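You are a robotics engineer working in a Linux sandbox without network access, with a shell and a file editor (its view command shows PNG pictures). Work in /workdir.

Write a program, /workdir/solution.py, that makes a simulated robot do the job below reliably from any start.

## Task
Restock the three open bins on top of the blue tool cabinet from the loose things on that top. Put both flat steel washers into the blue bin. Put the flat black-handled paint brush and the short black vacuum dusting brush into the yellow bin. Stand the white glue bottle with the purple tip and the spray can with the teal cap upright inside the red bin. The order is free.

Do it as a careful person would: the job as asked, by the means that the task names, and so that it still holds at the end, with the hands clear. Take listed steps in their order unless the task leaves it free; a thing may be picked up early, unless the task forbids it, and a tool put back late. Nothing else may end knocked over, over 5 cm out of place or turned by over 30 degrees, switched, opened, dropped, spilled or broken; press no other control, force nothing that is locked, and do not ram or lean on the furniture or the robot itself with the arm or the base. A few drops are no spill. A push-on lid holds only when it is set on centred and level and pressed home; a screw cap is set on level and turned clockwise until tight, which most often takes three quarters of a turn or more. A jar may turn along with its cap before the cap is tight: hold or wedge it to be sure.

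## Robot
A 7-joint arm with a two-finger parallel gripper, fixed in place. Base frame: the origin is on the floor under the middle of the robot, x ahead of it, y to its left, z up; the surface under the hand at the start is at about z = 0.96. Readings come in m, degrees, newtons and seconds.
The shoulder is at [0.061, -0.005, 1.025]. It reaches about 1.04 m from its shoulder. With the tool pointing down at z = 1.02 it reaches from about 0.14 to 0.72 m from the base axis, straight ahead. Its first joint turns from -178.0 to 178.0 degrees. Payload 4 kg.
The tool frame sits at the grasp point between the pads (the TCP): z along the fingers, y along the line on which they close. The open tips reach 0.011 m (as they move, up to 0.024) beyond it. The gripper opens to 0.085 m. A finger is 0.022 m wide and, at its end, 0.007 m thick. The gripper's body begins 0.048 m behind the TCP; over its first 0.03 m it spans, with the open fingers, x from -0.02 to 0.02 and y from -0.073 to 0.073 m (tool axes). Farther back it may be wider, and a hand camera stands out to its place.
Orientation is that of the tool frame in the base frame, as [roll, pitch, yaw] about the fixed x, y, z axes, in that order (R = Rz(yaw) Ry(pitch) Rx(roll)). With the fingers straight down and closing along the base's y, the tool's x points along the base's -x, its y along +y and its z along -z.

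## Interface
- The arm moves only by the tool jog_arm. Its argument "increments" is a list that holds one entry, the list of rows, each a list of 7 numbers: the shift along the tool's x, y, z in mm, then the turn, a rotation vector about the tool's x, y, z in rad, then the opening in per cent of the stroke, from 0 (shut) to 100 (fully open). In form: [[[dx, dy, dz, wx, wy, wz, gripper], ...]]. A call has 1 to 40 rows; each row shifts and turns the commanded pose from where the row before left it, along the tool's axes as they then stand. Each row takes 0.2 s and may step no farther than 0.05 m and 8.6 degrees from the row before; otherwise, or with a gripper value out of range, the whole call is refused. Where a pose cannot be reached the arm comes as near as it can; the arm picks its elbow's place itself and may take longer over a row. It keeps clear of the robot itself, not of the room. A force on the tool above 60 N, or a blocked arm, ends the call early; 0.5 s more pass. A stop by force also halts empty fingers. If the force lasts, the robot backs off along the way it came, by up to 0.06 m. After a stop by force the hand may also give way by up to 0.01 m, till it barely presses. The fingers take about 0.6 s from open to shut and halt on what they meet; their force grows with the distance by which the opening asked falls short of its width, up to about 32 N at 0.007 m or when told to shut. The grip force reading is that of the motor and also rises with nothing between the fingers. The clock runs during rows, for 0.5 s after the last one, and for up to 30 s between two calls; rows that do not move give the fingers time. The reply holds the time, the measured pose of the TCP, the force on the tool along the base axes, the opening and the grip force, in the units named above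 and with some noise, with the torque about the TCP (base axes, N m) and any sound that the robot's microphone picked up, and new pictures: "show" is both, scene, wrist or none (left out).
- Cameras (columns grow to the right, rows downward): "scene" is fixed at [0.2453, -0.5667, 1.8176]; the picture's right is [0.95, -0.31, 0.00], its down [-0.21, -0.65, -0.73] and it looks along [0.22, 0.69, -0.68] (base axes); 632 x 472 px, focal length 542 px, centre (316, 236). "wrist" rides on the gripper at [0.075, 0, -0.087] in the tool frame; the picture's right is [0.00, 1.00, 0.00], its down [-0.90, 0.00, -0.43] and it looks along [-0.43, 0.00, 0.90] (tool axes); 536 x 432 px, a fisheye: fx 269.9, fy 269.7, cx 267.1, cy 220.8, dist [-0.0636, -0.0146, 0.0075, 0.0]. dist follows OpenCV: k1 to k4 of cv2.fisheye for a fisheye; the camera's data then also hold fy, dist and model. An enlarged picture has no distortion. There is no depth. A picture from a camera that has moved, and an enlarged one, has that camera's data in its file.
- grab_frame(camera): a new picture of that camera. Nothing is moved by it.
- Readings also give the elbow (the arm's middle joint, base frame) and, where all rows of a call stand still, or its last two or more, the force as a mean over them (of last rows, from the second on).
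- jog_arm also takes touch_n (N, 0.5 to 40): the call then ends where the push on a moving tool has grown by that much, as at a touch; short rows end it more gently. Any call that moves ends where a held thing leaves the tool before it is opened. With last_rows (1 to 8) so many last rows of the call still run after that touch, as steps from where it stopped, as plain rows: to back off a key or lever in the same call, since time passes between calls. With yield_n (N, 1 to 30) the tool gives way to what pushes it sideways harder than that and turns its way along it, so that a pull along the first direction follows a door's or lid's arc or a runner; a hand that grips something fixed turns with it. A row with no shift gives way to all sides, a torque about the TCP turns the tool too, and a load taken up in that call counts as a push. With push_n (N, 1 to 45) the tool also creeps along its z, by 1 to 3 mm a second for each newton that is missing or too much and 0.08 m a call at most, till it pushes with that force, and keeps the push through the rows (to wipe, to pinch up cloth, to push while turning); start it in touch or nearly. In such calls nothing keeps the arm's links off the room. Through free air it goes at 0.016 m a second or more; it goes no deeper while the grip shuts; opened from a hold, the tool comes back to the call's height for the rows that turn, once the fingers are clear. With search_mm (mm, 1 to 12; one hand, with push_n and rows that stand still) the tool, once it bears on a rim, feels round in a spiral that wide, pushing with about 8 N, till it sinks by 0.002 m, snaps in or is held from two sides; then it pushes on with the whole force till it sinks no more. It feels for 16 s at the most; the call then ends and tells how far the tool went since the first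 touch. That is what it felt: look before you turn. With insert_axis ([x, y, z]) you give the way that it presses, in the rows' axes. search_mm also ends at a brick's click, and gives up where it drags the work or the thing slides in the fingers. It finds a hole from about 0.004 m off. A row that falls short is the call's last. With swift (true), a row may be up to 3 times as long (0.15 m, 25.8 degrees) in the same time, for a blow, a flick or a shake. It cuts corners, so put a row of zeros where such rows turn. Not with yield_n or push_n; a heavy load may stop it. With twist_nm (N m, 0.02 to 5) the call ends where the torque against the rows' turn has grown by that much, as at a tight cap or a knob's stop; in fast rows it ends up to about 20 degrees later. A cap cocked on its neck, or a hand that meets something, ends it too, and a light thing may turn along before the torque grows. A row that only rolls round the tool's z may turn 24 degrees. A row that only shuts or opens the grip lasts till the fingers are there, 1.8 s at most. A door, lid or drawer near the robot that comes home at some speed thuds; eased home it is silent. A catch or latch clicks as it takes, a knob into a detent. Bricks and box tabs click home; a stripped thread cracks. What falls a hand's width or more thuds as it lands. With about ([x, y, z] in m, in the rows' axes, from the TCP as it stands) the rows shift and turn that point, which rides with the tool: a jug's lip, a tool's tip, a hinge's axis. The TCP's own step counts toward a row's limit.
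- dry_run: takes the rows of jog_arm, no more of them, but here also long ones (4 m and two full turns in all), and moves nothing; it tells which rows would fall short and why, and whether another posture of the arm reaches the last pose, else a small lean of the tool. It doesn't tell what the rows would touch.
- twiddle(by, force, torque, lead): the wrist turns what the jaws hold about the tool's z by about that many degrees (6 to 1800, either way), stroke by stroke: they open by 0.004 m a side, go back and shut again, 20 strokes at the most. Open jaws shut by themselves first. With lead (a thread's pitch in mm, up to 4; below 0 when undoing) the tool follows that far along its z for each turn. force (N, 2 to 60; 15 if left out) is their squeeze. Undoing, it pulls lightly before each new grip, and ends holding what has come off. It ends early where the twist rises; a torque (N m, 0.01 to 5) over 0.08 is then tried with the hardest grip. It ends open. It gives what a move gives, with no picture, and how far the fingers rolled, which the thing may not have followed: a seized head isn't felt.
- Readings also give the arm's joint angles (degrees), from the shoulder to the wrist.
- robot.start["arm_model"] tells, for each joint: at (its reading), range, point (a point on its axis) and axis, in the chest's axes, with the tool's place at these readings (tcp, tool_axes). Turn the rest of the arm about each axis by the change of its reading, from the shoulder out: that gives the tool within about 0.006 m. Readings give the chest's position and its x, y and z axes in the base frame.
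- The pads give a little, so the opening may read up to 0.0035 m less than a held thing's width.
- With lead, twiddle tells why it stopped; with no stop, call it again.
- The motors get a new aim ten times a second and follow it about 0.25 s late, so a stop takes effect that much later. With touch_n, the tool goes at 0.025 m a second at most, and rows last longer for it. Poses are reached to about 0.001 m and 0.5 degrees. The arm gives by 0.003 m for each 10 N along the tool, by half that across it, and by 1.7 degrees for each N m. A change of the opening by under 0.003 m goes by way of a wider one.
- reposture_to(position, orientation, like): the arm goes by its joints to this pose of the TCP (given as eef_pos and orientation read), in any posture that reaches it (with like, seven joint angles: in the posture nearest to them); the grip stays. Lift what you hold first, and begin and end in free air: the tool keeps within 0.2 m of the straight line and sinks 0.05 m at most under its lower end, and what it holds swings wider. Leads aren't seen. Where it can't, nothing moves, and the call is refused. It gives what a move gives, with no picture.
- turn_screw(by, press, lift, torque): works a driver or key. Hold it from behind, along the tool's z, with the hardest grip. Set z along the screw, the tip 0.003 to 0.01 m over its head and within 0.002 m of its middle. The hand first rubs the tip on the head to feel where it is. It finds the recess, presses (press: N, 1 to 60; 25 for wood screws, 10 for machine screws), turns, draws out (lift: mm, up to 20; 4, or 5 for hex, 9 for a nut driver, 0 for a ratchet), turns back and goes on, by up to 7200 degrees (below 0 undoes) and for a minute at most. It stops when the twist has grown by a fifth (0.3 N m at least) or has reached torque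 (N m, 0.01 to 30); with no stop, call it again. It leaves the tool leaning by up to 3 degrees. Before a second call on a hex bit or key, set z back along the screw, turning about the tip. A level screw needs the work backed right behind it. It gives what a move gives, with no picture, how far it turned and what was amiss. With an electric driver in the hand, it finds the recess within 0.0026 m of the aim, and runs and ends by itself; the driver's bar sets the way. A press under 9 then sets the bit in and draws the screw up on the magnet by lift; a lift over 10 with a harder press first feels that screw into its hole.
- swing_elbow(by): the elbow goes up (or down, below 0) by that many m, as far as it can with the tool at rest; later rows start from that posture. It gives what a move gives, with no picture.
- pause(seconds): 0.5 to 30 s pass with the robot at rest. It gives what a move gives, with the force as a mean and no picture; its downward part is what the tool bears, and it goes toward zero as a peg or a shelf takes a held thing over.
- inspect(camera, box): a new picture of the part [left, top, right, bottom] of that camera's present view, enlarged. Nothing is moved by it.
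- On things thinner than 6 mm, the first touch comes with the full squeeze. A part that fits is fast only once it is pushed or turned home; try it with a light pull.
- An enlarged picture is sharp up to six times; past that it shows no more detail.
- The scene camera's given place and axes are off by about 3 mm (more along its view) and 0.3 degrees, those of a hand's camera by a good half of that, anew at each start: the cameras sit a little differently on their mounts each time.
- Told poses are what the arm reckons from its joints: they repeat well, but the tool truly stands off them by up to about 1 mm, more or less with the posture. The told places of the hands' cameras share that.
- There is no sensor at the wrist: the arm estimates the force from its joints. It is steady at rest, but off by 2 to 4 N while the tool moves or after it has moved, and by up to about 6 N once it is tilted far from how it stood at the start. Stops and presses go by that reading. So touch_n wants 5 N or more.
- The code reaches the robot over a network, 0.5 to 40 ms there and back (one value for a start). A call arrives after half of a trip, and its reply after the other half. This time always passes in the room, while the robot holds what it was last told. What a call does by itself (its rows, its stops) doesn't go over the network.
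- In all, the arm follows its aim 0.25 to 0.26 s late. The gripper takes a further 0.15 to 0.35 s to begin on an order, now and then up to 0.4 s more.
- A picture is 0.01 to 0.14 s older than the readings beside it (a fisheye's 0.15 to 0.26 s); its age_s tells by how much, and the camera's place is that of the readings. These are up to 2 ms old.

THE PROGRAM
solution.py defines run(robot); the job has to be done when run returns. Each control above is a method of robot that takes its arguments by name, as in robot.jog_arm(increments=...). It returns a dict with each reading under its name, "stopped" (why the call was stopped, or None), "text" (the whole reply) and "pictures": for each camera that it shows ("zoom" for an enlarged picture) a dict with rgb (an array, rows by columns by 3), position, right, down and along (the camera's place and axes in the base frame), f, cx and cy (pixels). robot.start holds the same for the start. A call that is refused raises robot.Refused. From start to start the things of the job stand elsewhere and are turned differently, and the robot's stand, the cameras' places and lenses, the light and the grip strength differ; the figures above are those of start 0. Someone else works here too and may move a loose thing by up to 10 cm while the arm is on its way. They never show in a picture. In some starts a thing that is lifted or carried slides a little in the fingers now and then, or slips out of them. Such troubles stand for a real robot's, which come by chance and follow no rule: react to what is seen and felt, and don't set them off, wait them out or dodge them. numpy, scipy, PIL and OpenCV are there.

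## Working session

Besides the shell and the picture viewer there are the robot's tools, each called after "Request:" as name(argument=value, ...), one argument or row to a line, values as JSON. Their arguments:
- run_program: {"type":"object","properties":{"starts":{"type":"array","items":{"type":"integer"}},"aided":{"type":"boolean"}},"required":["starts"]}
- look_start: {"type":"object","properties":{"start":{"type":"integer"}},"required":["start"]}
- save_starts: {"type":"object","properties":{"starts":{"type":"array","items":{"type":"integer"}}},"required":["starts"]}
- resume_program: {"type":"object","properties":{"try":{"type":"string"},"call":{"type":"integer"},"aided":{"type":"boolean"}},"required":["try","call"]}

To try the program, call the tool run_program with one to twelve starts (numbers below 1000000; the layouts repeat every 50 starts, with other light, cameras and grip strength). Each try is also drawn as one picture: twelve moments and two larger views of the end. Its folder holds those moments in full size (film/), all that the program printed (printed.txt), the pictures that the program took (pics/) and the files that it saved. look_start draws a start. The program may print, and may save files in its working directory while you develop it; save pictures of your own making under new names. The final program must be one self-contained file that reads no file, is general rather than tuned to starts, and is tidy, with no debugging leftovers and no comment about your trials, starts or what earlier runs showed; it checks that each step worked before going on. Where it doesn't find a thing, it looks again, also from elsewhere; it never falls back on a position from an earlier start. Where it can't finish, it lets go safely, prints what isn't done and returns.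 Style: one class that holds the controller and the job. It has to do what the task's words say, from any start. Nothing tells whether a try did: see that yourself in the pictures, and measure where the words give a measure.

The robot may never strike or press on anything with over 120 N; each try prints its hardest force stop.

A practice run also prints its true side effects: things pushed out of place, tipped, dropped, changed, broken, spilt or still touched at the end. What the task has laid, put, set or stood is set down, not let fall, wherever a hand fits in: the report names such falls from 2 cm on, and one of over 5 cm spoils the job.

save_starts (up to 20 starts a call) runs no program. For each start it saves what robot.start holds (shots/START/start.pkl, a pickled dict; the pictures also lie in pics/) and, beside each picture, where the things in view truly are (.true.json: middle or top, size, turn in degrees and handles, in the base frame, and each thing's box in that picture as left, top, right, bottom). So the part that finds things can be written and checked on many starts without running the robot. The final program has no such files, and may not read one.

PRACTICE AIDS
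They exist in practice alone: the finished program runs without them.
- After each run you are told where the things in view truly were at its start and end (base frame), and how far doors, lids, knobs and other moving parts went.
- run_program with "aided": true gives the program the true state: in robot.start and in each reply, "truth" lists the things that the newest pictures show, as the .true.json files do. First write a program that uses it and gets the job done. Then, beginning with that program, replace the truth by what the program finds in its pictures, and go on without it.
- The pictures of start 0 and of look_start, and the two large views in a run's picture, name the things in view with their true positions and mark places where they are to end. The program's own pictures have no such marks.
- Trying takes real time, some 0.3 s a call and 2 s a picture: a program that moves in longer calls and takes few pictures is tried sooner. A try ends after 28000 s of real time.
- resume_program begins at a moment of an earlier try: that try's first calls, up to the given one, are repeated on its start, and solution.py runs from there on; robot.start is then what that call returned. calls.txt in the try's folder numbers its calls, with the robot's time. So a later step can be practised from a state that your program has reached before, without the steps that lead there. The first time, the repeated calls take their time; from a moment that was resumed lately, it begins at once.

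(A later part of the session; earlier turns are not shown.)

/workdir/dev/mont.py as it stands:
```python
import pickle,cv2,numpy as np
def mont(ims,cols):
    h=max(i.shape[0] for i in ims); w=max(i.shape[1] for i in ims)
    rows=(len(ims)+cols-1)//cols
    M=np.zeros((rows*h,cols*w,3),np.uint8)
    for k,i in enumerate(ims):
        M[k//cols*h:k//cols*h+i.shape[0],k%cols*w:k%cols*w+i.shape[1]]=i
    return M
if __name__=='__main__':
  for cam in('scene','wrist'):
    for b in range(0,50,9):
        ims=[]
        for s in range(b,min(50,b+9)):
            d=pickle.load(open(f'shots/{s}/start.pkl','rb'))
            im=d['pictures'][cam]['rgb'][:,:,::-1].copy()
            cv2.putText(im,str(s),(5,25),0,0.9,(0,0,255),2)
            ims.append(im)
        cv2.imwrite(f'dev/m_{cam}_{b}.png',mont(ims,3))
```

```bash
cd /workdir && sed -n 1000,1543p solution.py | head -c 29500
```

```text
    def pick_cost(self, thing, grips):
        """The cost of coming down to each grip and of lifting the thing."""
        high, low = self.obstacles(without=thing)
        opening, poses = JOB[thing.kind].come, (thing.base @ grips)[:, None]
        way = poses @ shift(z=-HOVER * np.array([0, 0.4, 1]))
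        lifted = shift(z=np.array([0.03, 0.15])) @ poses
        way = np.concatenate([way, lifted[:, :1]], 1)
        return (self.crowding(self.room(way, opening, high).min(1), 0.016)
                + 0.5 * self.crowding(self.room(poses[:, 0], opening, low) + 0.002, 0.008)
                + self.strain(way).max(1) + self.strain(lifted[:, 1]))

    def placings(self, thing, grips, choices, checks=5):
        """For grips and choices within PLACING: poses over the bin, poses in it, and their cost."""
        x, y, yaw, lean_x, lean_y, gap, gate_x, gate_y, gate_lean = choices.T
        job, is_tall = JOB[thing.kind], thing.kind in TALL
        target = self.bins[job.bin].base
        if is_tall:
            lean_x = lean_y = gap = gate_x = gate_y = gate_lean = 0 * x
        held = np.linalg.inv(grips)
        load = apply(held @ thing.rest, skin(thing.solids))
        spot = lean(lean_x, lean_y) @ turn(z=yaw - heading_of(grips)) @ grips
        spot[:, :3, 3] = apply(target, np.column_stack([x, y, 0 * x])) - 0.015 * spot[:, :3, 2]
        lowest = np.minimum(apply(spot, load)[..., 2].min(-1),
                            apply(spot, tip_corners(job.width))[..., 2].min(-1))
        spot = shift(z=TOP + BIN_FLOOR + gap - lowest) @ spot
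        outward = target[:2, 3] / np.linalg.norm(target[:2, 3])
        gate = lean(*np.outer(outward, gate_lean)) @ spot
        gate[:, :3, 3] = spot[:, :3, 3] + np.column_stack([gate_x, gate_y, 0 * x + 0.145])
        way = np.concatenate([spot[:, None], between(shift(z=NEAR) @ spot, gate, checks)], 1)
        high, low = self.obstacles(without=thing)
        lies, pit = spot @ held, body("pit", target)
        cost = (self.crowding(self.room(way, job.go, high, load[:, None]).min(1), 0.012)
                + over(0, distance(apply(way, load[:, None]), [pit]).min((1, 2)), 0.001)
                + 0.3 * self.crowding(self.room(spot, job.go, low, load) + 0.004, 0.01)
                + self.strain(way).max(1)
                + over(lies[:, 2, 3], TOP + BIN_FLOOR, 0.012) + (1 - lies[:, 2, 2]) * 5
                + (gate_x ** 2 + gate_y ** 2) * 30 + gate_lean ** 2 + 0.1 * yaw ** 2)
        others = [other.base for other in self.things
                  if other is not thing and self.bin_of(other) == job.bin]
        depth = np.sign(target[:2, 0] @ outward) * (np.linalg.inv(target) @ lies)[:, 0, 3]
        if is_tall:     # the first of two goes to the far end, out of the way of the second
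            cost += self.crowding(distance(apply(spot, load), high).min(-1), 0.024)
            cost += 0 if others else over(0.045, depth, 0.01)
        elif thing.kind == "washer":
            cost += over(0.06, aside(lies, others[0]), 0.02) if others else over(0.03, depth, 0.03)
        return gate, spot, cost

    def plan_grip(self, thing, pitches):
        """The grip, within a range of pitches, that best suits both a thing's place and its bin."""
        def cost(tries):
            grips = self.grips(thing.kind, *tries[:, :4].T)
            pitch, roll, at = tries[:, 1:4].T
            return (self.pick_cost(thing, grips) + self.placings(thing, grips, tries[:, 4:])[2]
                    + 1.5 * pitch ** 2 + (roll / 0.5) ** 2 + (at / 0.05) ** 2)

        job = JOB[thing.kind]
        spin = -heading_of(thing.base)
        low = np.r_[spin - np.pi, pitches[0], -job.roll, job.span, PLACING[0]]
        high = np.r_[spin + np.pi, pitches[1], job.roll, 0, PLACING[1]]
        axis = heading_of(aligned(self.bins[job.bin].base, self.cabinet.base))
        seeds = [(spin, pitch, 0, job.span / 3, x, 0, axis, 0, 0, 0, 0, 0, 0.15)
                 for pitch in np.clip((0, 0.25, 0.5), *pitches) for x in (-0.045, 0, 0.045)]
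        best, cost = self.minimise(cost, low, high, 1200, 22, 170, seeds)
        return self.grips(thing.kind, *best[:4]), best[4:], cost

    def raisings(self, thing, bases, choices, by_middle=False):
        """For choices within RAISING: frames that tip a fallen thing up, grips, and their cost.

        It is taken by its head, or else by its middle, where the bottle is as wide as the can.
        """
        like = "spray can" if by_middle else thing.kind
        job, (spin, pitch, short, swing, x, y) = JOB[like], choices.T[..., None]
        share, tilt = np.linspace(0, 1, 7), tilt_of(thing)
        edge = (thing.rest @ shift(TALL[thing.kind]))[0, 3]
        frames = (bases[..., None, :, :] @ shift(edge + share * x, share * y)
                  @ turn(z=share * swing) @ turn(y=-share * tilt) @ shift(-edge) @ thing.rest)
        grips = (shift(z=-0.04 * by_middle)
                 @ self.grips(like, spin + np.pi * (pitch < 0), pitch, 0, 0) @ shift(z=-short))
        way = with_approaches(frames @ grips)
        high, low = self.obstacles(without=thing)
        room = distance(apply(frames, skin(thing.solids)), high + low).min(-1)
        foot = (np.linalg.inv(self.cabinet.base) @ frames[:, -1])[:, :2, 3]
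        tips = apply(way[:, 0], tip_corners(job.come))[..., 2].min(-1) - TOP
        effort = (over(max(job.pitch[0], tilt - 0.67), abs(pitch), 0.1) + short / 0.002
                  + 3 * (spin * tilt) ** 2 + swing ** 2 + 100 * (x ** 2 + y ** 2))
        cost = (self.crowding(self.room(way, job.come, high).min(1), 0.012)
                + self.crowding(self.room(way[:, 0], job.width, high), 0.012)
                + over(np.minimum(room[:, 0], 0.01), room.min(1), 0.004)
                + over(0.05, room[:, -1], 0.03) + over(abs(foot) + 0.055, MAT, 0.003).sum(1)
                + over(0.005, tips, 0.001) + self.strain(way).max(1) + effort[:, 0])
        return frames, grips[:, 0], cost

    def plan_drag(self, thing):
        """Where the fingers press on a lying thing, and the shift that draws it into the open."""
        def touches(tries):
            at, yaw, pitch, roll = tries[:, :4].T
            corner = shift(np.clip(0.1 * pitch, -0.011, 0.011), np.clip(0.05 * roll, -0.008, 0.008))
            return (thing.base @ top @ shift(at) @ turn(z=yaw + spin)
                    @ turn(y=-pitch) @ turn(x=-roll) @ DOWN @ corner @ shift(z=-tip_reach(AJAR)))

        def taking(bases, choices):
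            if is_fallen(thing):
                return self.raisings(thing, bases, choices)[2]
            yaw, at = choices.T
            poses = bases @ self.grips(thing.kind, spin + yaw, 0.3 * job.pitch[1], 0, at)
            return 3 * self.pick_cost(thing, np.linalg.inv(thing.base) @ poses) + 200 * at ** 2

        def cost(tries):
            at, yaw, pitch, roll, x, y = tries[:, :6].T
            moves = shift(*np.linspace([0 * x, 0 * y], [x, y], 14, axis=-1))
            way = with_approaches(moves @ touches(tries)[:, None])
            room = distance(apply(moves, outside), high + low).min(-1)
            return (self.crowding(self.room(way, AJAR, high).min(1) - 0.004, 0.01)
                    + self.strain(way).max(1)
                    + over(np.minimum(room[:, 0], 0.01), room.min(1), 0.004)
                    + over(-abs(pitch), -0.25, 0.25) + pitch ** 2 + 4 * roll ** 2 + 0.1 * yaw ** 2
                    + 30 * (x ** 2 + y ** 2) + 200 * at ** 2
                    + taking(moves[:, -1] @ thing.base, tries[:, 6:]))

        job, spin = JOB[thing.kind], -heading_of(thing.base)
        if is_fallen(thing):
            top, choices = shift(-0.03, 0, 2 * TALL[thing.kind]), RAISING
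        else:
            top, choices = shift(z=FLAT[thing.kind].top), [(-np.pi, job.span), (np.pi, 0)]
        high, low = self.obstacles(without=thing)
        outside = apply(thing.base @ thing.rest, skin(thing.solids))
        presses = [(job.span, -2.4, -0.9, -0.9, -0.2, -0.2),
                   (-job.span / 2, 2.4, 0.9, 0.9, 0.1, 0.2)]
        best, cost = self.minimise(cost, *np.hstack([presses, choices]), 1500, 22, 150)
        return touches(best[None])[0], shift(*best[4:6]), cost

    def clearance(self, poses):
        """The room round the hand at each pose, and how high its load is, which may droop."""
        (high, low), opening = self.obstacles(), max(self.opening, self.reading["gripper_width"])
        room = self.room(poses, opening, high)
        if not self.held:
            return room, 0 * room
        load = apply(poses @ self.held.base @ self.held.rest, skin(self.held.solids))
        load[..., 2] -= 0.15 * np.linalg.norm(load[..., :2] - poses[..., None, :2, 3], axis=-1)
        height = load[..., 2].min(-1) - TOP
        near = np.minimum(distance(load, high), distance(load, low) + 0.012).min(-1)
        return np.min([room, near, height + 0.008], axis=0), height

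    def way_costs(self, ways, count):
        """How badly ways with the same ends lack room or reach, and how long and high they are."""
        (poses, length), ends = stations(ways, count), to_pose(ways[0, [0, -1]])
        gone = np.linalg.norm(poses[..., None, :3, 3] - ends[:, :3, 3], axis=-1)
        wanted = (self.clearance(ends)[0] + 0.1 * np.maximum(gone - 0.04, 0)).min(-1)
        room, height = self.clearance(poses)
        trouble = (over(np.minimum(wanted, 0.025) - room, 0.001, 0.004)
                   + np.maximum(self.strain(poses) - (self.strain(ends) * (gone < 0.1)).max(-1), 0))
        risk = 50 * np.maximum(height - LOW, 0)
        if self.held:
            if self.held.kind in TALL:
                trouble += over(1 - (poses @ self.held.base)[..., 2, 2], 0.002, 0.02)
            for colour, box in self.bins.items():
                local = apply(np.linalg.inv(box.base), poses[..., :3, 3])
                above = (np.abs(local[..., :2]) - 0.015 < BIN_ROOM).all(-1) & (height > LOW)
                risk += above * (4 if colour == JOB[self.held.kind].bin else 8)
        return trouble.max(1), length * (1 + risk.mean(1))

    def plan_way(self, start, goal):
        """Waypoints (place, lean and yaw) on which the hand gets from a start to a goal freely.

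        A load stays low as far as the first of them, and then goes over a wall by a short hop.
        """
        def ways(tries):
            points = np.tile(ends[[0, 0, 0, 1, 1]], (len(tries), 1, 1))
            detour = tries.reshape(-1, 3, 4)
            points[:, 1:3] += detour[:, :1, 3:] * (ends[1] - ends[0]) * (1, 1, 0, 1, 1, 1)
            points[:, 1:3, :3] += detour[:, :1, :3]
            points[:, 2:4, :3] += detour[:, 1:, :3]
            points[:, 2:4, 3:5] += detour[:, 1:, 3:] * outward
            return points

        def cost(tries):
            return sum(self.way_costs(ways(tries), 36))

        def trouble(choice):
            return self.way_costs(ways(choice[None]), 120)[0][0]

        ends = np.array([start, to_vector(goal)])
        outward = ends[:, :2] / np.linalg.norm(ends[:, :2], axis=1, keepdims=True)
        bounds, runs = DETOURS.copy(), [(0, 0, 0, 0)]
        if self.held:
            runs += [(x, 0, 0, 1) for x in (-0.14, -0.19, -0.24)]
        else:
            bounds[:, :4] = 0
        rises = np.maximum(np.r_[TOP, 1.07:1.34:0.03][:, None] - ends[:, 2], 0)
        seeds = np.array([(*run, 0, 0, first, leaning, 0, 0, second, leaning)
                          for run in runs for first, second in rises for leaning in (0, 0.2)])
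        best = seeds[cost(seeds).argmin()]
        if self.held or trouble(best) > 0.05:
            best, _ = self.minimise(cost, *bounds, 300, 24, 80, seeds)
        if trouble(best) > 6:
            raise RuntimeError("there is no free way for the hand")
        return ways(best[None])[0, 1:]

    # ---------------------------------------------------------------- moving

    def here(self):
        """The commanded place, lean and yaw, the yaw counted as the last joint is wound."""
        vector = to_vector(self.aim)
        wound = np.radians(self.reading["joint angles"][6]) + np.arctan2(vector[1], vector[0])
        vector[5] = wound + wrap(vector[5] - wound)
        return vector

    def holds(self, kind):
        """Whether the fingers squeeze something as wide as a thing of this kind."""
        return (JOB[kind].least < self.reading["gripper_width"]
                and self.reading["finger_force"] > 1.5
                and "left the tool" not in (self.reading["stopped"] or ""))

    def jog(self, poses, **options):
        """Go through poses, one to a row; tell whether the tool has got to the last."""
        poses = np.array([self.aim, *poses])
        steps = np.linalg.inv(poses[:-1]) @ poses[1:]
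        rows = np.column_stack([1000 * steps[:, :3, 3],
                                Rotation.from_matrix(steps[:, :3, :3]).as_rotvec(),
                                np.full(len(steps), 100 * self.opening / STROKE)])
        self.reading = self.robot.jog_arm(increments=[rows.tolist()], **options)
        arrived = not self.reading["stopped"] and apart(poses[-1], self.pose) < 0.008
        way = np.concatenate(between(poses[:-1], poses[1:], 12))
        self.aim = poses[-1] if arrived else way[apart(way, self.pose).argmin()]
        if not arrived and apart(self.aim, self.pose) > 0.003:
            self.aim = self.pose
        if self.held and not self.holds(self.held.kind):
            kind, self.held = self.held.kind, None
            raise RuntimeError(f"the {kind} slipped out of the fingers")
        if self.held and "heard: pop" in self.reading["text"]:
            raise RuntimeError("a cap came off")
        return arrived

    def follow(self, waypoints, pace, **options):
        """Go through waypoints by steps of the pace; tell whether the last one was reached."""
        points = [self.here()]
        for waypoint in waypoints:
            way = waypoint - points[-1]
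            swing = np.hypot(np.linalg.norm(way[3:5]), way[5]) / min(0.11, 4 * pace)
            count = int(np.ceil(max(np.linalg.norm(way[:3]) / pace, swing) - 0.01))
            points += [*np.linspace(points[-1], waypoint, count + 1)[1:]]
        poses = to_pose(np.array(points[1:] + points[-1:] * 2))
        return all(self.jog(poses[first:first + 40], **options)
                   for first in range(0, len(poses), 40))

    def slide(self, *poses, pace=0.015, **options):
        """Go along short straight lines that are known to be free."""
        waypoints = to_vector(np.array(poses))
        waypoints[:, 5] = self.here()[5] + wrap(waypoints[:, 5] - self.here()[5])
        return self.follow(waypoints, pace, **options)

    def drive(self, waypoints, pace):
        """Go along a planned way; where the arm falls short, go on with the elbow higher."""
        for _ in range(3):
            if self.follow(waypoints, pace, **self.guard):
                return
            if self.reading["stopped"] or np.linalg.norm(self.reading["force"]) > 12:
                self.slide(shift(z=0.02) @ self.pose)
                break
            self.reading = self.robot.swing_elbow(by=0.3)
            self.aim = self.pose
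            waypoints = self.plan_way(self.here(), to_pose(waypoints[-1]))
        raise RuntimeError("the arm did not get where it was sent")

    def travel(self, goal):
        """Go to a pose by a free way."""
        self.aim = self.pose
        self.drive(self.plan_way(self.here(), goal), CARRY if self.held else 0.04)

    def hover(self, goal, opening):
        """Bring the fingers, so far open, to a little before a pose."""
        self.set_fingers(opening)
        self.travel(goal @ shift(z=-HOVER))
        self.check_bins()

    def unwind(self, azimuth):
        """Bring the arm back into one plane before its elbow's drift winds a joint to its stop."""
        if abs(self.reading["joint angles"][2]) > 35:
            with suppress(self.robot.Refused):
                self.reading = self.robot.reposture_to(
                    position=self.reading["eef_pos"], orientation=self.reading["orientation"],
                    like=[-float(np.degrees(azimuth)), 15, 0, 60, 0, 80, 0])

    def touch_down(self, goal):
        """Sink to a pose, or a little below it, until the tool or its load bears on something."""
        for _ in range(4):
            before = self.pose[2, 3]
            self.slide(shift(z=-0.005) @ goal, pace=0.0015, touch_n=6)
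            if self.pose[2, 3] < goal[2, 3] + 0.001 or before - self.pose[2, 3] < 0.0015:
                return
            self.slide(shift(z=0.001) @ self.aim)

    def set_fingers(self, opening):
        if opening != self.opening:
            self.opening = opening
            self.jog([self.aim] * 3)

    # ---------------------------------------------------------------- the job

    def approach(self, thing):
        """Bring the open fingers round a thing that is seen to be still there; give the plan."""
        doubts = 0
        for attempt in range(9):
            self.look_from(thing.base[:3, 3])
            seen = self.look_again(thing, from_afar=True)
            if not seen:
                raise RuntimeError(f"the {thing.kind} is not where it was")
            doubts = doubts if apart(seen.base, thing.base) < 0.008 else 0
            off_centre = aside(seen.base, thing.base) > 0.03
            thing.base, thing.rest = seen.base, seen.rest
            if off_centre:
                continue
            may_drag = attempt < 5 and not self.is_in_place(thing)
            if is_fallen(thing):
                may_drag = may_drag and tilt_of(thing) > 1.45   # the fingers slide off a slope
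                if (self.stand_up(thing, WORST / 2) or (may_drag and self.drag(thing))
                        or self.stand_up(thing, WORST)):
                    continue
                raise RuntimeError(f"the hand has no room to stand the {thing.kind} up")
            grip, choice, cost = self.plan_grip(thing, JOB[thing.kind].pitch)
            tight = cost > 8 or self.pick_cost(thing, grip[None])[0] > 1.5
            if tight and may_drag and thing.kind in FLAT and self.drag(thing):
                continue
            if cost > WORST and thing.kind == "washer":     # the pads' corners hold it less surely
                grip, choice, cost = self.plan_grip(thing, (0, 0.65))
            if cost > WORST:
                if self.is_in_place(thing):
                    self.stowed.append(thing)
                raise RuntimeError(f"the hand has no room for the {thing.kind}")
            goal = thing.base @ grip
            self.hover(goal, JOB[thing.kind].come)
            if (self.is_unchanged(thing, doubts)
                    and self.slide(shift(z=0.005) @ goal, pace=0.005, touch_n=8)
                    and self.is_unchanged(thing, doubts)):
                return grip, choice
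            self.slide(goal @ shift(z=-HOVER))
            doubts += 1
        raise RuntimeError(f"the fingers do not get round the {thing.kind}")

    def stand_up(self, thing, limit):
        """Tip a fallen thing up unless that costs over the limit; tell whether it was tried."""
        def plan(by_middle):
            choice, cost = self.minimise(
                lambda tries: self.raisings(thing, thing.base, tries, by_middle)[2],
                *RAISING, 1200, 20)
            return cost + 2 * by_middle, by_middle, choice

        cost, by_middle, choice = min(plan(False), plan(True))
        if cost > limit:
            return False
        (frames,), (grip,), _ = self.raisings(thing, thing.base, choice[None], by_middle)
        poses, opening = frames @ grip, STROKE if by_middle else JOB[thing.kind].come
        self.hover(poses[0], opening)
        if self.slide(poses[0], pace=0.005, touch_n=8):
            self.set_fingers(0)
            if self.holds(thing.kind) and self.slide(*shift(z=0.004) @ poses[1:], pace=0.01):
                self.touch_down(poses[-1])
                thing.base, thing.rest = frames[-1], np.eye(4)
            self.set_fingers(opening)
        self.slide(self.aim @ shift(z=-HOVER))
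        return True

    def drag(self, thing):
        """Draw a lying thing into the open under the fingertips; tell whether it was tried."""
        touch, move, cost = self.plan_drag(thing)
        if cost > WORST or np.linalg.norm(move[:2, 3]) < 0.006:
            return False
        self.hover(touch, AJAR)
        if self.slide(shift(z=0.005) @ touch, pace=0.005, touch_n=8):
            self.touch_down(touch)
            self.slide(shift(z=-0.001) @ self.aim, shift(z=-0.001) @ move @ self.aim, pace=0.004)
            thing.base = move @ thing.base
        self.slide(self.aim @ shift(z=-HOVER))
        return True

    def pick(self, thing, grip):
        job, goal = JOB[thing.kind], thing.base @ grip
        if thing.kind in ("washer", "paint brush"):
            self.touch_down(shift(z=-0.001) @ goal)
            self.slide(shift(z=-0.0008) @ self.aim)
        else:
            self.slide(goal, pace=0.005, touch_n=8)
        for opening in job.squeeze:
            self.set_fingers(opening)
        if not self.holds(thing.kind) or self.reading["gripper_width"] > job.width + 0.007:
            self.set_fingers(job.come)
            self.slide(goal @ shift(z=-HOVER))
            raise RuntimeError(f"the grip on the {thing.kind} failed")
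        self.things = [other for other in self.things if other is not thing]
        self.held = body(thing.kind, np.linalg.inv(grip), thing.rest)
        self.held.retreat = shift(z=LIFT) @ goal    # from here it can be set down again

    def sag(self):
        """How far a held can has slid down in the fingers: its cap then looks smaller."""
        if self.held.kind != "spray can":
            return 0
        view, sags = self.glance(), np.arange(0, 0.06, 0.001)
        cap = apply(self.pose @ self.held.base @ shift(z=-sags), ring(0.033, 0.171))
        seen = (colour_mask(view, "teal").sum(0) > 5).sum()
        return sags[np.abs(np.ptp(project(view, cap)[0], axis=1) - seen).argmin()]

    def carry(self, goal):
        """Lift the load and take it to a pose, unless a look on the way shows something moved."""
        start = self.here()
        start[2] = max(start[2], self.held.retreat[2, 3])
        way = self.plan_way(start, goal)
        for waypoint, pace in ((start, 0.006), (way[0], CARRY)):
            self.drive([waypoint], pace)
            if self.sag() > 0.01:
                self.held.retreat = self.aim
                raise RuntimeError(f"the {self.held.kind} slid in the fingers")
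        self.check_bins()
        if self.look_round([self.glance(), self.glance("scene")]):
            return False
        self.drive(way[1:], CARRY)
        return True

    def place(self, thing, grip, choice):
        """Set the load down in its bin, and plan anew if something is moved meanwhile."""
        def placings(tries):
            return self.placings(thing, np.tile(grip, (len(tries), 1, 1)), tries, checks=13)

        job = JOB[thing.kind]
        for _ in range(4):
            choice, cost = self.minimise(lambda tries: placings(tries)[2], *PLACING, 300, 12, 100,
                                         [choice])
            if cost > WORST:
                break
            (gate,), (spot,), _ = placings(choice[None])
            near = shift(z=NEAR) @ spot
            descent = between(gate, near, 13)
            roomy = (self.clearance(descent)[0] > 0.009) & (descent[:, 2, 3] > spot[2, 3] + 0.04)
            if not self.carry(descent[np.cumprod(roomy[1:]).sum()]):
                continue
            if self.slide(near, pace=0.005, touch_n=8):
                self.touch_down(shift(z=-choice[5]) @ spot)
            elif self.pose[2, 3] - self.sag() > spot[2, 3] + 0.01:
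                self.slide(gate)
                break
            self.stowed.append(body(thing.kind, self.pose @ self.held.base))
            self.held = None
            self.set_fingers(job.go)
            self.slide(max(near, self.aim, key=lambda pose: pose[2, 3]), gate, pace=0.012)
            return
        raise RuntimeError(f"the {thing.kind} does not go into the {job.bin} bin")

    def stow(self, thing):
        colour = JOB[thing.kind].bin
        grip, choice = self.approach(thing)
        self.pick(thing, grip)
        self.place(thing, grip, choice)
        known = len(self.things)
        self.look_into(colour)
        arrived = [other for other in self.things[known:] if other.kind == thing.kind]
        if not arrived:
            raise RuntimeError(f"the {thing.kind} is not to be seen in the {colour} bin")
        self.stowed.append(arrived[0])

    def put_back(self):
        """Set what is in the hand down on the mat again, or failing that on what is below it.

        The can is set down firmly: that presses its cap home again if it has come off.
        """
        kind = self.held.kind
        with suppress(RuntimeError):
            self.travel(self.held.retreat)
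        if self.held:
            self.held = None
            self.slide(shift(z=TOP - self.aim[2, 3]) @ self.aim, pace=0.002,
                       touch_n=25 if kind == "spray can" else 7)
            self.set_fingers(JOB[kind].come)
            self.slide(self.aim @ shift(z=-HOVER))

    def straighten(self, colour):
        """Draw a bin that was knocked aside back to its place, by the top of a side wall."""
        def ways(tries):
            at, side, pitch = tries.T
            grips = (shift(at, np.copysign(0.073, side), 0.109) @ turn(y=-pitch) @ DOWN
                     @ shift(z=-tip_reach(0)))
            return between(aligned(box.base, home) @ grips, home @ grips, 5)

        def cost(tries):
            way = with_approaches(ways(tries))
            return (self.crowding(self.room(way, opening, others).min(1), 0.012)
                    + self.strain(way).max(1) + tries ** 2 @ (50, 0, 1))

        box, home, opening = self.bins[colour], self.homes[colour], 0.025
        others = [thing for thing in self.obstacles()[0] if thing is not box]
        best, lowest = self.minimise(cost, (-0.07, -1, 0), (0.07, 1, 0.6))
        if lowest > WORST:
            raise RuntimeError(f"the hand has no room to draw the {colour} bin back")
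        way = ways(best[None])[0]
        self.hover(way[0], opening)
        if self.slide(way[0], pace=0.005, touch_n=8):
            self.set_fingers(0)
            self.slide(way[-1], pace=0.004, touch_n=15)
            self.set_fingers(opening)
            self.move_bin(colour, self.aim @ np.linalg.inv(way[0]) @ box.base)
        self.slide(self.aim @ shift(z=-HOVER))

    def work(self, failures):
        """See where everything is and stow it, first what has given the least trouble."""
        self.survey()
        while todo := [thing for thing in self.things if not self.is_done(thing)
                       and failures[thing.kind] < ATTEMPTS * JOB[thing.kind].count]:
            todo.sort(key=lambda thing: list(JOB).index(thing.kind))
            thing = min(todo, key=lambda thing: failures[thing.kind] // 3)
            failures[thing.kind] += 1
            self.stow(thing)
        for colour in self.knocked_aside():
            if failures[colour] < ATTEMPTS / 2:
                failures[colour] += 1
                self.straighten(colour)
                raise RuntimeError(f"the {colour} bin had to be drawn back to its place")
        for kind in filter(self.missing, JOB):
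            if failures[kind] < ATTEMPTS * JOB[kind].count:
                failures[kind] += JOB[kind].count
                raise RuntimeError(f"a {kind} is not to be seen")

    def run(self):
        failures = Counter()
        for _ in range(4 * ATTEMPTS):
            try:
                self.work(failures)
                break
            except (RuntimeError, self.robot.Refused) as trouble:
                print(f"Looking again: {trouble}.")
            with suppress(RuntimeError, self.robot.Refused):
                if self.held:
                    self.put_back()
        with suppress(RuntimeError, self.robot.Refused):
            if self.cabinet:
                self.look_from((self.cabinet.base @ shift(-0.15))[:3, 3], 0.42)
        for kind, job in JOB.items():
            done = sum(thing.kind == kind and self.is_done(thing) for thing in self.things)
            if done < job.count:
                print(f"Not done: {job.count - done} {kind} for the {job.bin} bin.")
        for colour in self.knocked_aside():
            print(f"Not done: the {colour} bin is not back in its place.")


def run(robot):
    Restocker(robot).run()
```

```bash
cd /workdir && sed -n 1000,1543p solution.py | tail -c +29501; cut -c1-200 runs/084_start2102/calls.txt | sed -n 150,272p
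```

```text
150 267.2 s jog_arm
151 268.8 s jog_arm
152 270.7 s jog_arm
153 270.7 s grab_frame
154 270.8 s grab_frame
155 270.8 s inspect
156 274.2 s jog_arm
157 274.2 s grab_frame
158 274.2 s grab_frame
159 274.6 s inspect
160 279.1 s jog_arm
161 281.7 s jog_arm
162 281.8 s grab_frame
163 281.8 s grab_frame
164 281.9 s grab_frame
165 285.4 s jog_arm
166 285.4 s grab_frame
167 285.5 s grab_frame
168 288.0 s jog_arm
169 289.1 s jog_arm
170 290.6 s jog_arm
171 292.2 s jog_arm
172 300.6 s jog_arm
173 302.6 s jog_arm
174 302.6 s grab_frame
175 302.6 s grab_frame
176 302.7 s grab_frame
177 306.5 s jog_arm
178 308.4 s jog_arm
179 313.0 s jog_arm
180 314.6 s jog_arm
181 318.3 s jog_arm
182 321.4 s jog_arm
183 323.2 s jog_arm
184 323.2 s grab_frame
185 323.3 s grab_frame
186 323.3 s inspect
187 326.2 s jog_arm
188 326.2 s grab_frame
189 326.3 s grab_frame
190 326.6 s inspect
191 330.9 s jog_arm
192 333.1 s jog_arm
193 333.1 s grab_frame
194 333.2 s grab_frame
195 333.2 s grab_frame
196 336.6 s jog_arm
197 336.6 s grab_frame
198 336.6 s grab_frame
199 339.2 s jog_arm
200 340.4 s jog_arm
201 341.9 s jog_arm
202 343.4 s jog_arm
203 351.1 s jog_arm
204 353.8 s jog_arm
205 353.8 s grab_frame
206 353.9 s grab_frame
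207 353.9 s grab_frame
208 356.6 s jog_arm
209 359.6 s jog_arm
210 361.3 s jog_arm
211 361.3 s grab_frame
212 361.4 s inspect
213 363.2 s jog_arm
214 363.2 s grab_frame
215 363.2 s inspect
216 364.8 s jog_arm
217 364.8 s grab_frame
218 364.9 s inspect
219 366.7 s jog_arm
220 366.7 s grab_frame
221 366.7 s inspect
222 368.3 s jog_arm
223 368.3 s grab_frame
224 368.4 s inspect
225 368.4 s grab_frame
226 372.0 s jog_arm
227 372.0 s grab_frame
228 372.1 s grab_frame
229 372.1 s inspect
230 374.6 s jog_arm
231 374.6 s grab_frame
232 374.7 s grab_frame
233 374.7 s inspect
234 377.2 s jog_arm
235 377.3 s grab_frame
236 377.3 s grab_frame
237 377.4 s inspect
238 379.7 s jog_arm
239 379.7 s grab_frame
240 379.7 s grab_frame
241 380.1 s inspect
242 385.6 s jog_arm
243 385.6 s grab_frame
244 385.6 s inspect
245 387.2 s jog_arm
246 387.2 s grab_frame
247 387.3 s inspect
248 388.9 s jog_arm
249 388.9 s grab_frame
250 388.9 s inspect
251 390.5 s jog_arm
252 390.5 s grab_frame
253 390.6 s inspect
254 392.2 s jog_arm
255 392.2 s grab_frame
256 392.3 s inspect
257 392.3 s grab_frame
258 395.2 s jog_arm
259 395.2 s grab_frame
260 395.3 s grab_frame
261 395.4 s inspect
262 398.0 s jog_arm
263 398.0 s grab_frame
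264 398.1 s grab_frame
265 398.1 s inspect
266 400.7 s jog_arm
267 400.7 s grab_frame
268 400.8 s grab_frame
269 400.8 s inspect
270 403.9 s jog_arm
```

View /workdir/dev/ends084.png

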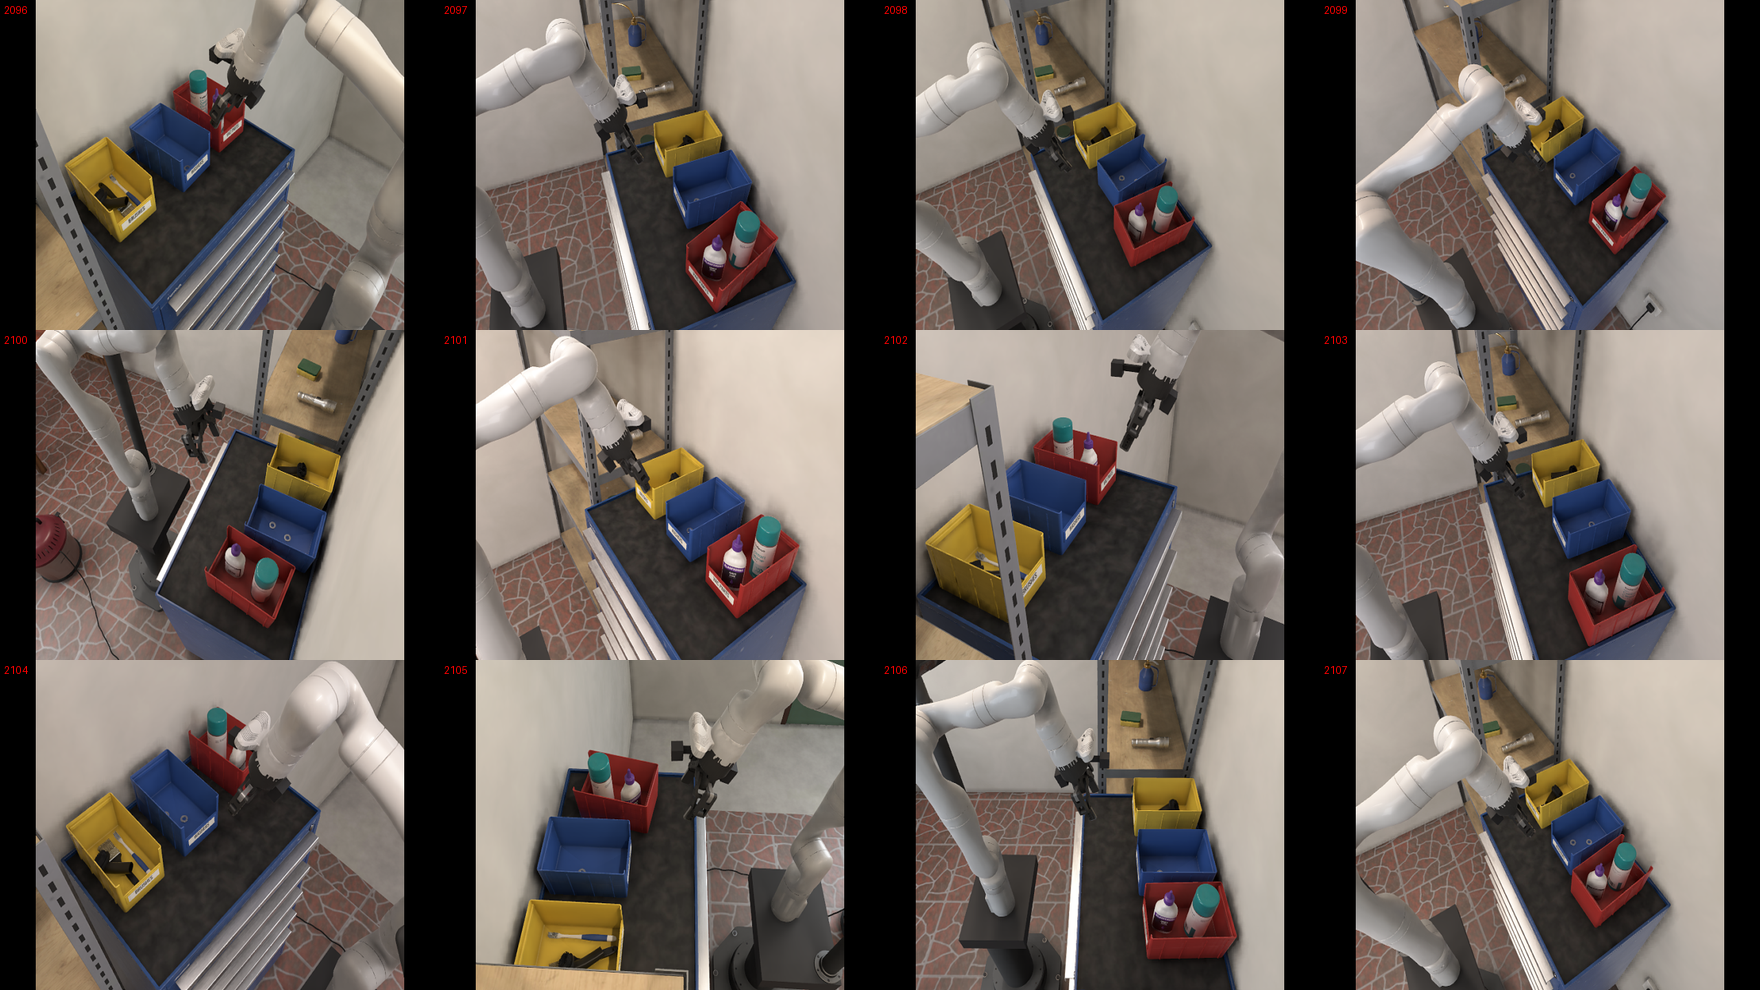

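```bash
cd /workdir && cat dev/probe2.py | head -60; cat dev/build.sh dev/final.sh; ls src; cat /tmp/mm.py; ls runs/084_start2107/pics | grep scene | grep png | tr '\n' ' '; for v in dev/final_v*.py; do echo $v; grep -n "may_drag =" $v; done
```

```text
def run(robot):
    s = robot.start
    print(s["stopped"], "|", [s[k] for k in ("eef_pos", "orientation", "force", "joint angles", "gripper_width")], s["text"][-330:])
    for cam in ("wrist", "scene"):
        robot.grab_frame(camera=cam)
#!/bin/bash
# usage: build.sh [tail names...]
cd /workdir
cat src/[a-y]_*.py > solution.py
for t in "$@"; do cat dev/tail_$t.py >> solution.py; done
python3 -c "import ast;ast.parse(open('/workdir/solution.py').read())"
#!/bin/bash
cd /workdir
cat src/[a-y]_*.py | python3 -c "
import sys,re
s=sys.stdin.read()
s=s.replace('    def note(self, *words):\n        pass\n\n','')
s=re.sub(r'^ *self\.note\(.*\n','',s,flags=re.M)
open('solution.py','w').write(s)
import ast; ast.parse(s); assert 'note(' not in s
"
a_head.py
b_see.py
c_look.py
d_plan.py
e_move.py
f_job.py
import sys,cv2
sys.path.insert(0,'/workdir/dev')
from mont import mont
out,d,*names=sys.argv[1:]
ims=[]
for n in names:
    im=cv2.imread(f'/workdir/runs/{d}/pics/{n}.png'); im=cv2.resize(im,(480,int(480*im.shape[0]/im.shape[1])))
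    cv2.putText(im,n,(5,25),0,0.8,(0,0,255),2); ims.append(im)
cv2.imwrite(out,mont(ims,4))
000_scene.png 004_scene.png 021_scene.png 025_scene.png 029_scene.png 033_scene.png 037_scene.png 040_scene.png 042_scene.png 045_scene.png 053_scene.png 055_scene.png 075_scene.png 079_scene.png 083_scene.png 087_scene.png 091_scene.png 094_scene.png 096_scene.png 099_scene.png 107_scene.png 109_scene.png 123_scene.png 127_scene.png 130_scene.png 132_scene.png 135_scene.png 141_scene.png 143_scene.png 162_scene.png 166_scene.png 170_scene.png 174_scene.png 178_scene.png 181_scene.png 192_scene.png 195_scene.png 197_scene.png 200_scene.png 206_scene.png 208_scene.png 220_scene.png 224_scene.png 228_scene.png 230_scene.png 233_scene.png 238_scene.png 242_scene.png 244_scene.png 247_scene.png 253_scene.png 255_scene.png 264_scene.png 268_scene.png 272_scene.png 274_scene.png 277_scene.png 282_scene.png 284_scene.png 295_scene.png 299_scene.png 303_scene.png 305_scene.png 308_scene.png 333_scene.png 336_scene.png 340_scene.png 344_scene.png 348_scene.png 352_scene.png 354_scene.png 357_scene.png 362_scene.png 366_scene.png 368_scene.png 371_scene.png 378_scene.png 380_scene.png 398_scene.png 401_scene.png 405_scene.png 409_scene.png 413_scene.png 417_scene.png 419_scene.png 424_scene.png 428_scene.png 430_scene.png 435_scene.png 439_scene.png 441_scene.png 444_scene.png 451_scene.png 453_scene.png 462_scene.png 466_scene.png 470_scene.png 472_scene.png 475_scene.png 482_scene.png 484_scene.png 493_scene.png dev/final_v1.py
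1173:            may_drag = attempt < 5 and not self.is_in_place(thing)
dev/final_v2.py
1183:            may_drag = attempt < 5 and not self.is_in_place(thing)
dev/final_v3.py
1184:            may_drag = attempt < 5 and not self.is_in_place(thing)
dev/final_v4.py
1237:            may_drag = attempt < 5 and not self.is_in_place(thing)
dev/final_v5.py
1265:            may_drag = attempt < 5 and not self.is_in_place(thing)
1267:                may_drag = may_drag and tilt_of(thing) > 1.45   # the fingers slide off a slope
dev/final_v6.py
1283:            may_drag = attempt < 5 and not self.is_in_place(thing)
1285:                may_drag = may_drag and tilt_of(thing) > 1.45   # the fingers slide off a slope
dev/final_v7.py
1313:            may_drag = attempt < 5 and not self.is_in_place(thing)
1315:                may_drag = may_drag and tilt_of(thing) > 1.45   # the fingers slide off a slope
```

```bash
cd /workdir && python3 /tmp/mm.py /tmp/m.png 084_start2107 037_scene 045_scene 055_scene 075_scene 091_scene 099_scene 109_scene 123_scene 143_scene 162_scene 192_scene 220_scene
```

```text
(no output)
```

View /tmp/m.png

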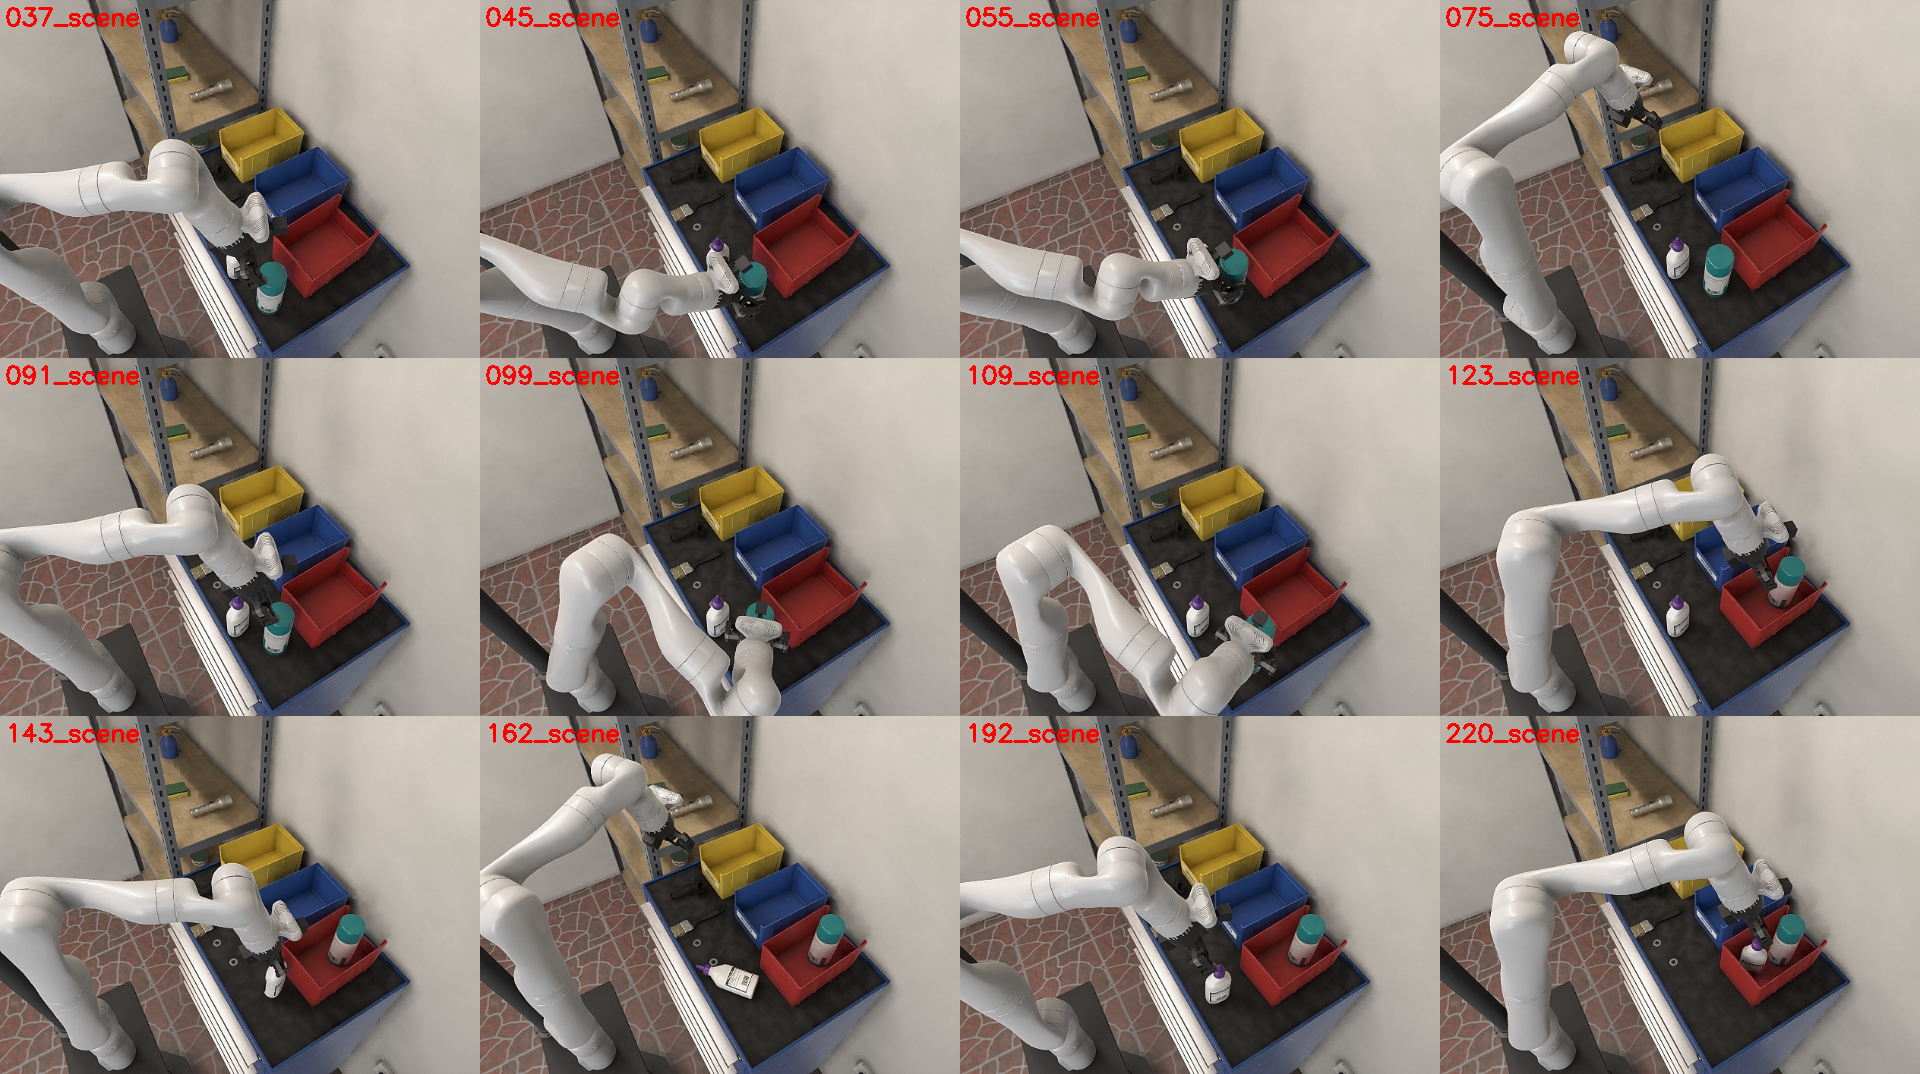

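```bash
cd /workdir && ls dev/tail_*; for f in dev/tail_resume*.py dev/tail_log.py; do echo "## $f"; cat $f; done; grep -n "note(" src/*.py
```

```text
dev/tail_can.py
dev/tail_carry.py
dev/tail_drag.py
dev/tail_fall.py
dev/tail_gap.py
dev/tail_inbin.py
dev/tail_lean.py
dev/tail_log.py
dev/tail_prop.py
dev/tail_resume.py
dev/tail_shove.py
dev/tail_truth.py
dev/tail_wash.py
## dev/tail_resume.py


_run=run
def run(robot):
    st=dict(robot.start); st.setdefault('arm_model',{'point': [[0.06, 0.0, -0.1284], [0.0608, -0.0053, 0.0], [0.085, -0.0081, 0.2091], [0.1051, 0.001, 0.4184], [0.2665, 0.0937, 0.5125], [0.35, 0.1381, 0.5603], [0.3498, 0.1381, 0.3928]], 'tcp': [0.3497, 0.1381, 0.2508]})
    st['pictures']={c:robot.grab_frame(camera=c)['pictures'][c] for c in ('scene','wrist')}
    class R:
        start=st; Refused=robot.Refused
        def __getattr__(s,n): return getattr(robot,n)
    _run(R())
class Dev(Logged):
    def work(s,f):
        s.survey()
        for t in [t for t in s.things if t.kind in TALL]:
            print(t.kind,(t.base@t.rest@shift(z=MIDDLE))[:3,3].round(3),'tilt',np.degrees(tilt_of(t)).round(),'head',np.degrees(heading_of(t.base)).round(),round(t.misfit,2))
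            if not s.is_in_place(t) and f[t.kind]<3: f[t.kind]+=1; s.stow(t)
## dev/tail_log.py


import pickle as _pickle, time as _time, traceback as _tb
NAMES={'black dusting brush attachment':'dusting brush','black-handled paint brush':'paint brush','contact cleaner can':'spray can','glue bottle':'glue bottle','parts bin':'bin','washer':'washer','toothbrush':'toothbrush'}
def truth_bodies(things):
    out=[]
    for t in things:
        k=NAMES.get(t['name'])
        if not k: continue
        c=t.get('centre',t.get('top')); yaw=np.radians(t['yaw'])
        if k=='dusting brush': b=body(k,ground(c[0],c[1],yaw+np.radians(87))@shift(0,0.0145),lying(0.018,-1.9))
        elif k=='toothbrush': b=body(k,ground(c[0],c[1],yaw,0.004),solids=[(0,0,0.0085,0.095,0.0075,0.0085,0)])
        else: b=body(k,ground(c[0],c[1],yaw+np.pi/2))
        if not any(o.kind==k and np.linalg.norm(o.base[:2,3]-b.base[:2,3])<0.005 for o in out): out.append(b)
    return out
class Spy:
    def __init__(s,robot):
        s._r=robot; s.start=robot.start; s.Refused=robot.Refused; s.f=open('notes.txt','w'); s.log=[]; s.truth=[]; s.n=0
    def __getattr__(s,name):
        def call(**kw):
            r=getattr(s._r,name)(**kw); s.n+=1
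            s.log.append((name,kw,r))
            if r.get('truth'): s.truth=r['truth']
            if 'eef_pos' in r:
                o={k:v for k,v in kw.items() if k!='increments'}
                print(f"#{s.n}",name,len(kw['increments'][0]) if 'increments' in kw else '',o or '','t',r['clock'],r['eef_pos'],r['orientation'],'F',r['force'],'w',r['gripper_width'],r['finger_force'],'q',[round(v) for v in r['joint angles']],r['stopped'] or '',[l for l in r['text'].split('\n') if 'heard' in l or 'short' in l] or '',file=s.f,flush=True)
            else: print(f"#{s.n}",name,kw,file=s.f,flush=True)
            return r
        return call
class Logged(Restocker):
    def note(s,*w):
        print('   ',f'[{_time.process_time():.0f}]',*[round(float(x),3) if isinstance(x,(float,np.floating)) else x.round(3).tolist() if isinstance(x,np.ndarray) else x for x in w],file=s.robot.f,flush=True)
def run(robot):
    spy=Spy(robot)
    try: Dev(spy).run()
    except Exception: _tb.print_exc(); _tb.print_exc(file=spy.f)
    finally:
        spy.f.flush(); _pickle.dump((dict(robot.start),[(n,k,dict(r)) for n,k,r in spy.log]),open('log.pkl','wb'))
Dev=Logged
src/b_see.py:168:        self.note("bin", colour, [round(float(f.misfit), 2) for f in fits])
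src/b_see.py:177:        self.note("tall", kind, best.misfit)
src/b_see.py:181:                self.note("tilted", kind, tilt_of(other), other.misfit)
src/b_see.py:240:        self.note("flat", kind, colour, [round(float(f.score), 2) for f in self.distinct(found)[:3]])
src/b_see.py:261:                self.note("contents", colour, x, y, length, width)
src/b_see.py:310:    def note(self, *words):
src/c_look.py:58:                self.note("ADD", thing.kind, thing.base[:3, 3], np.degrees(heading_of(thing.base)))
src/c_look.py:68:        self.note("BIN", colour, base[:2, 3], np.degrees(heading_of(base)))
src/c_look.py:127:        self.note("refit", colour, seen.misfit)
src/c_look.py:140:            self.note("verge", colour, np.sum(verge & colour_mask(scene, colour) & ~scene["hidden"]), verge.sum())
src/c_look.py:165:            self.note("round", thing.kind, before, after, seen.misfit, aside(seen.base, thing.base))
src/c_look.py:167:                self.note("MOVED", thing.kind)
src/d_plan.py:123:        self.note("plan", thing.kind, best.round(3).tolist(), round(cost, 2))
src/d_plan.py:190:        self.note("drag", thing.kind, best, cost)
src/d_plan.py:256:        self.note("way", best.round(3).tolist(), trouble(best).round(2), cost(best[None])[0].round(2))
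src/f_job.py:39:            self.note("DOUBT", thing.kind)
src/f_job.py:53:        self.note("raise", thing.kind, by_middle, choice, cost)
src/f_job.py:105:        self.note("sag", seen, sags[np.abs(np.ptp(project(view, cap)[0], axis=1) - seen).argmin()])
src/f_job.py:139:            self.note("placing", choice, _, np.cumprod(roomy[1:]).sum())
src/f_job.py:200:        self.note("straighten", colour, best, lowest)
src/f_job.py:236:                self.note("TROUBLE", trouble)
```

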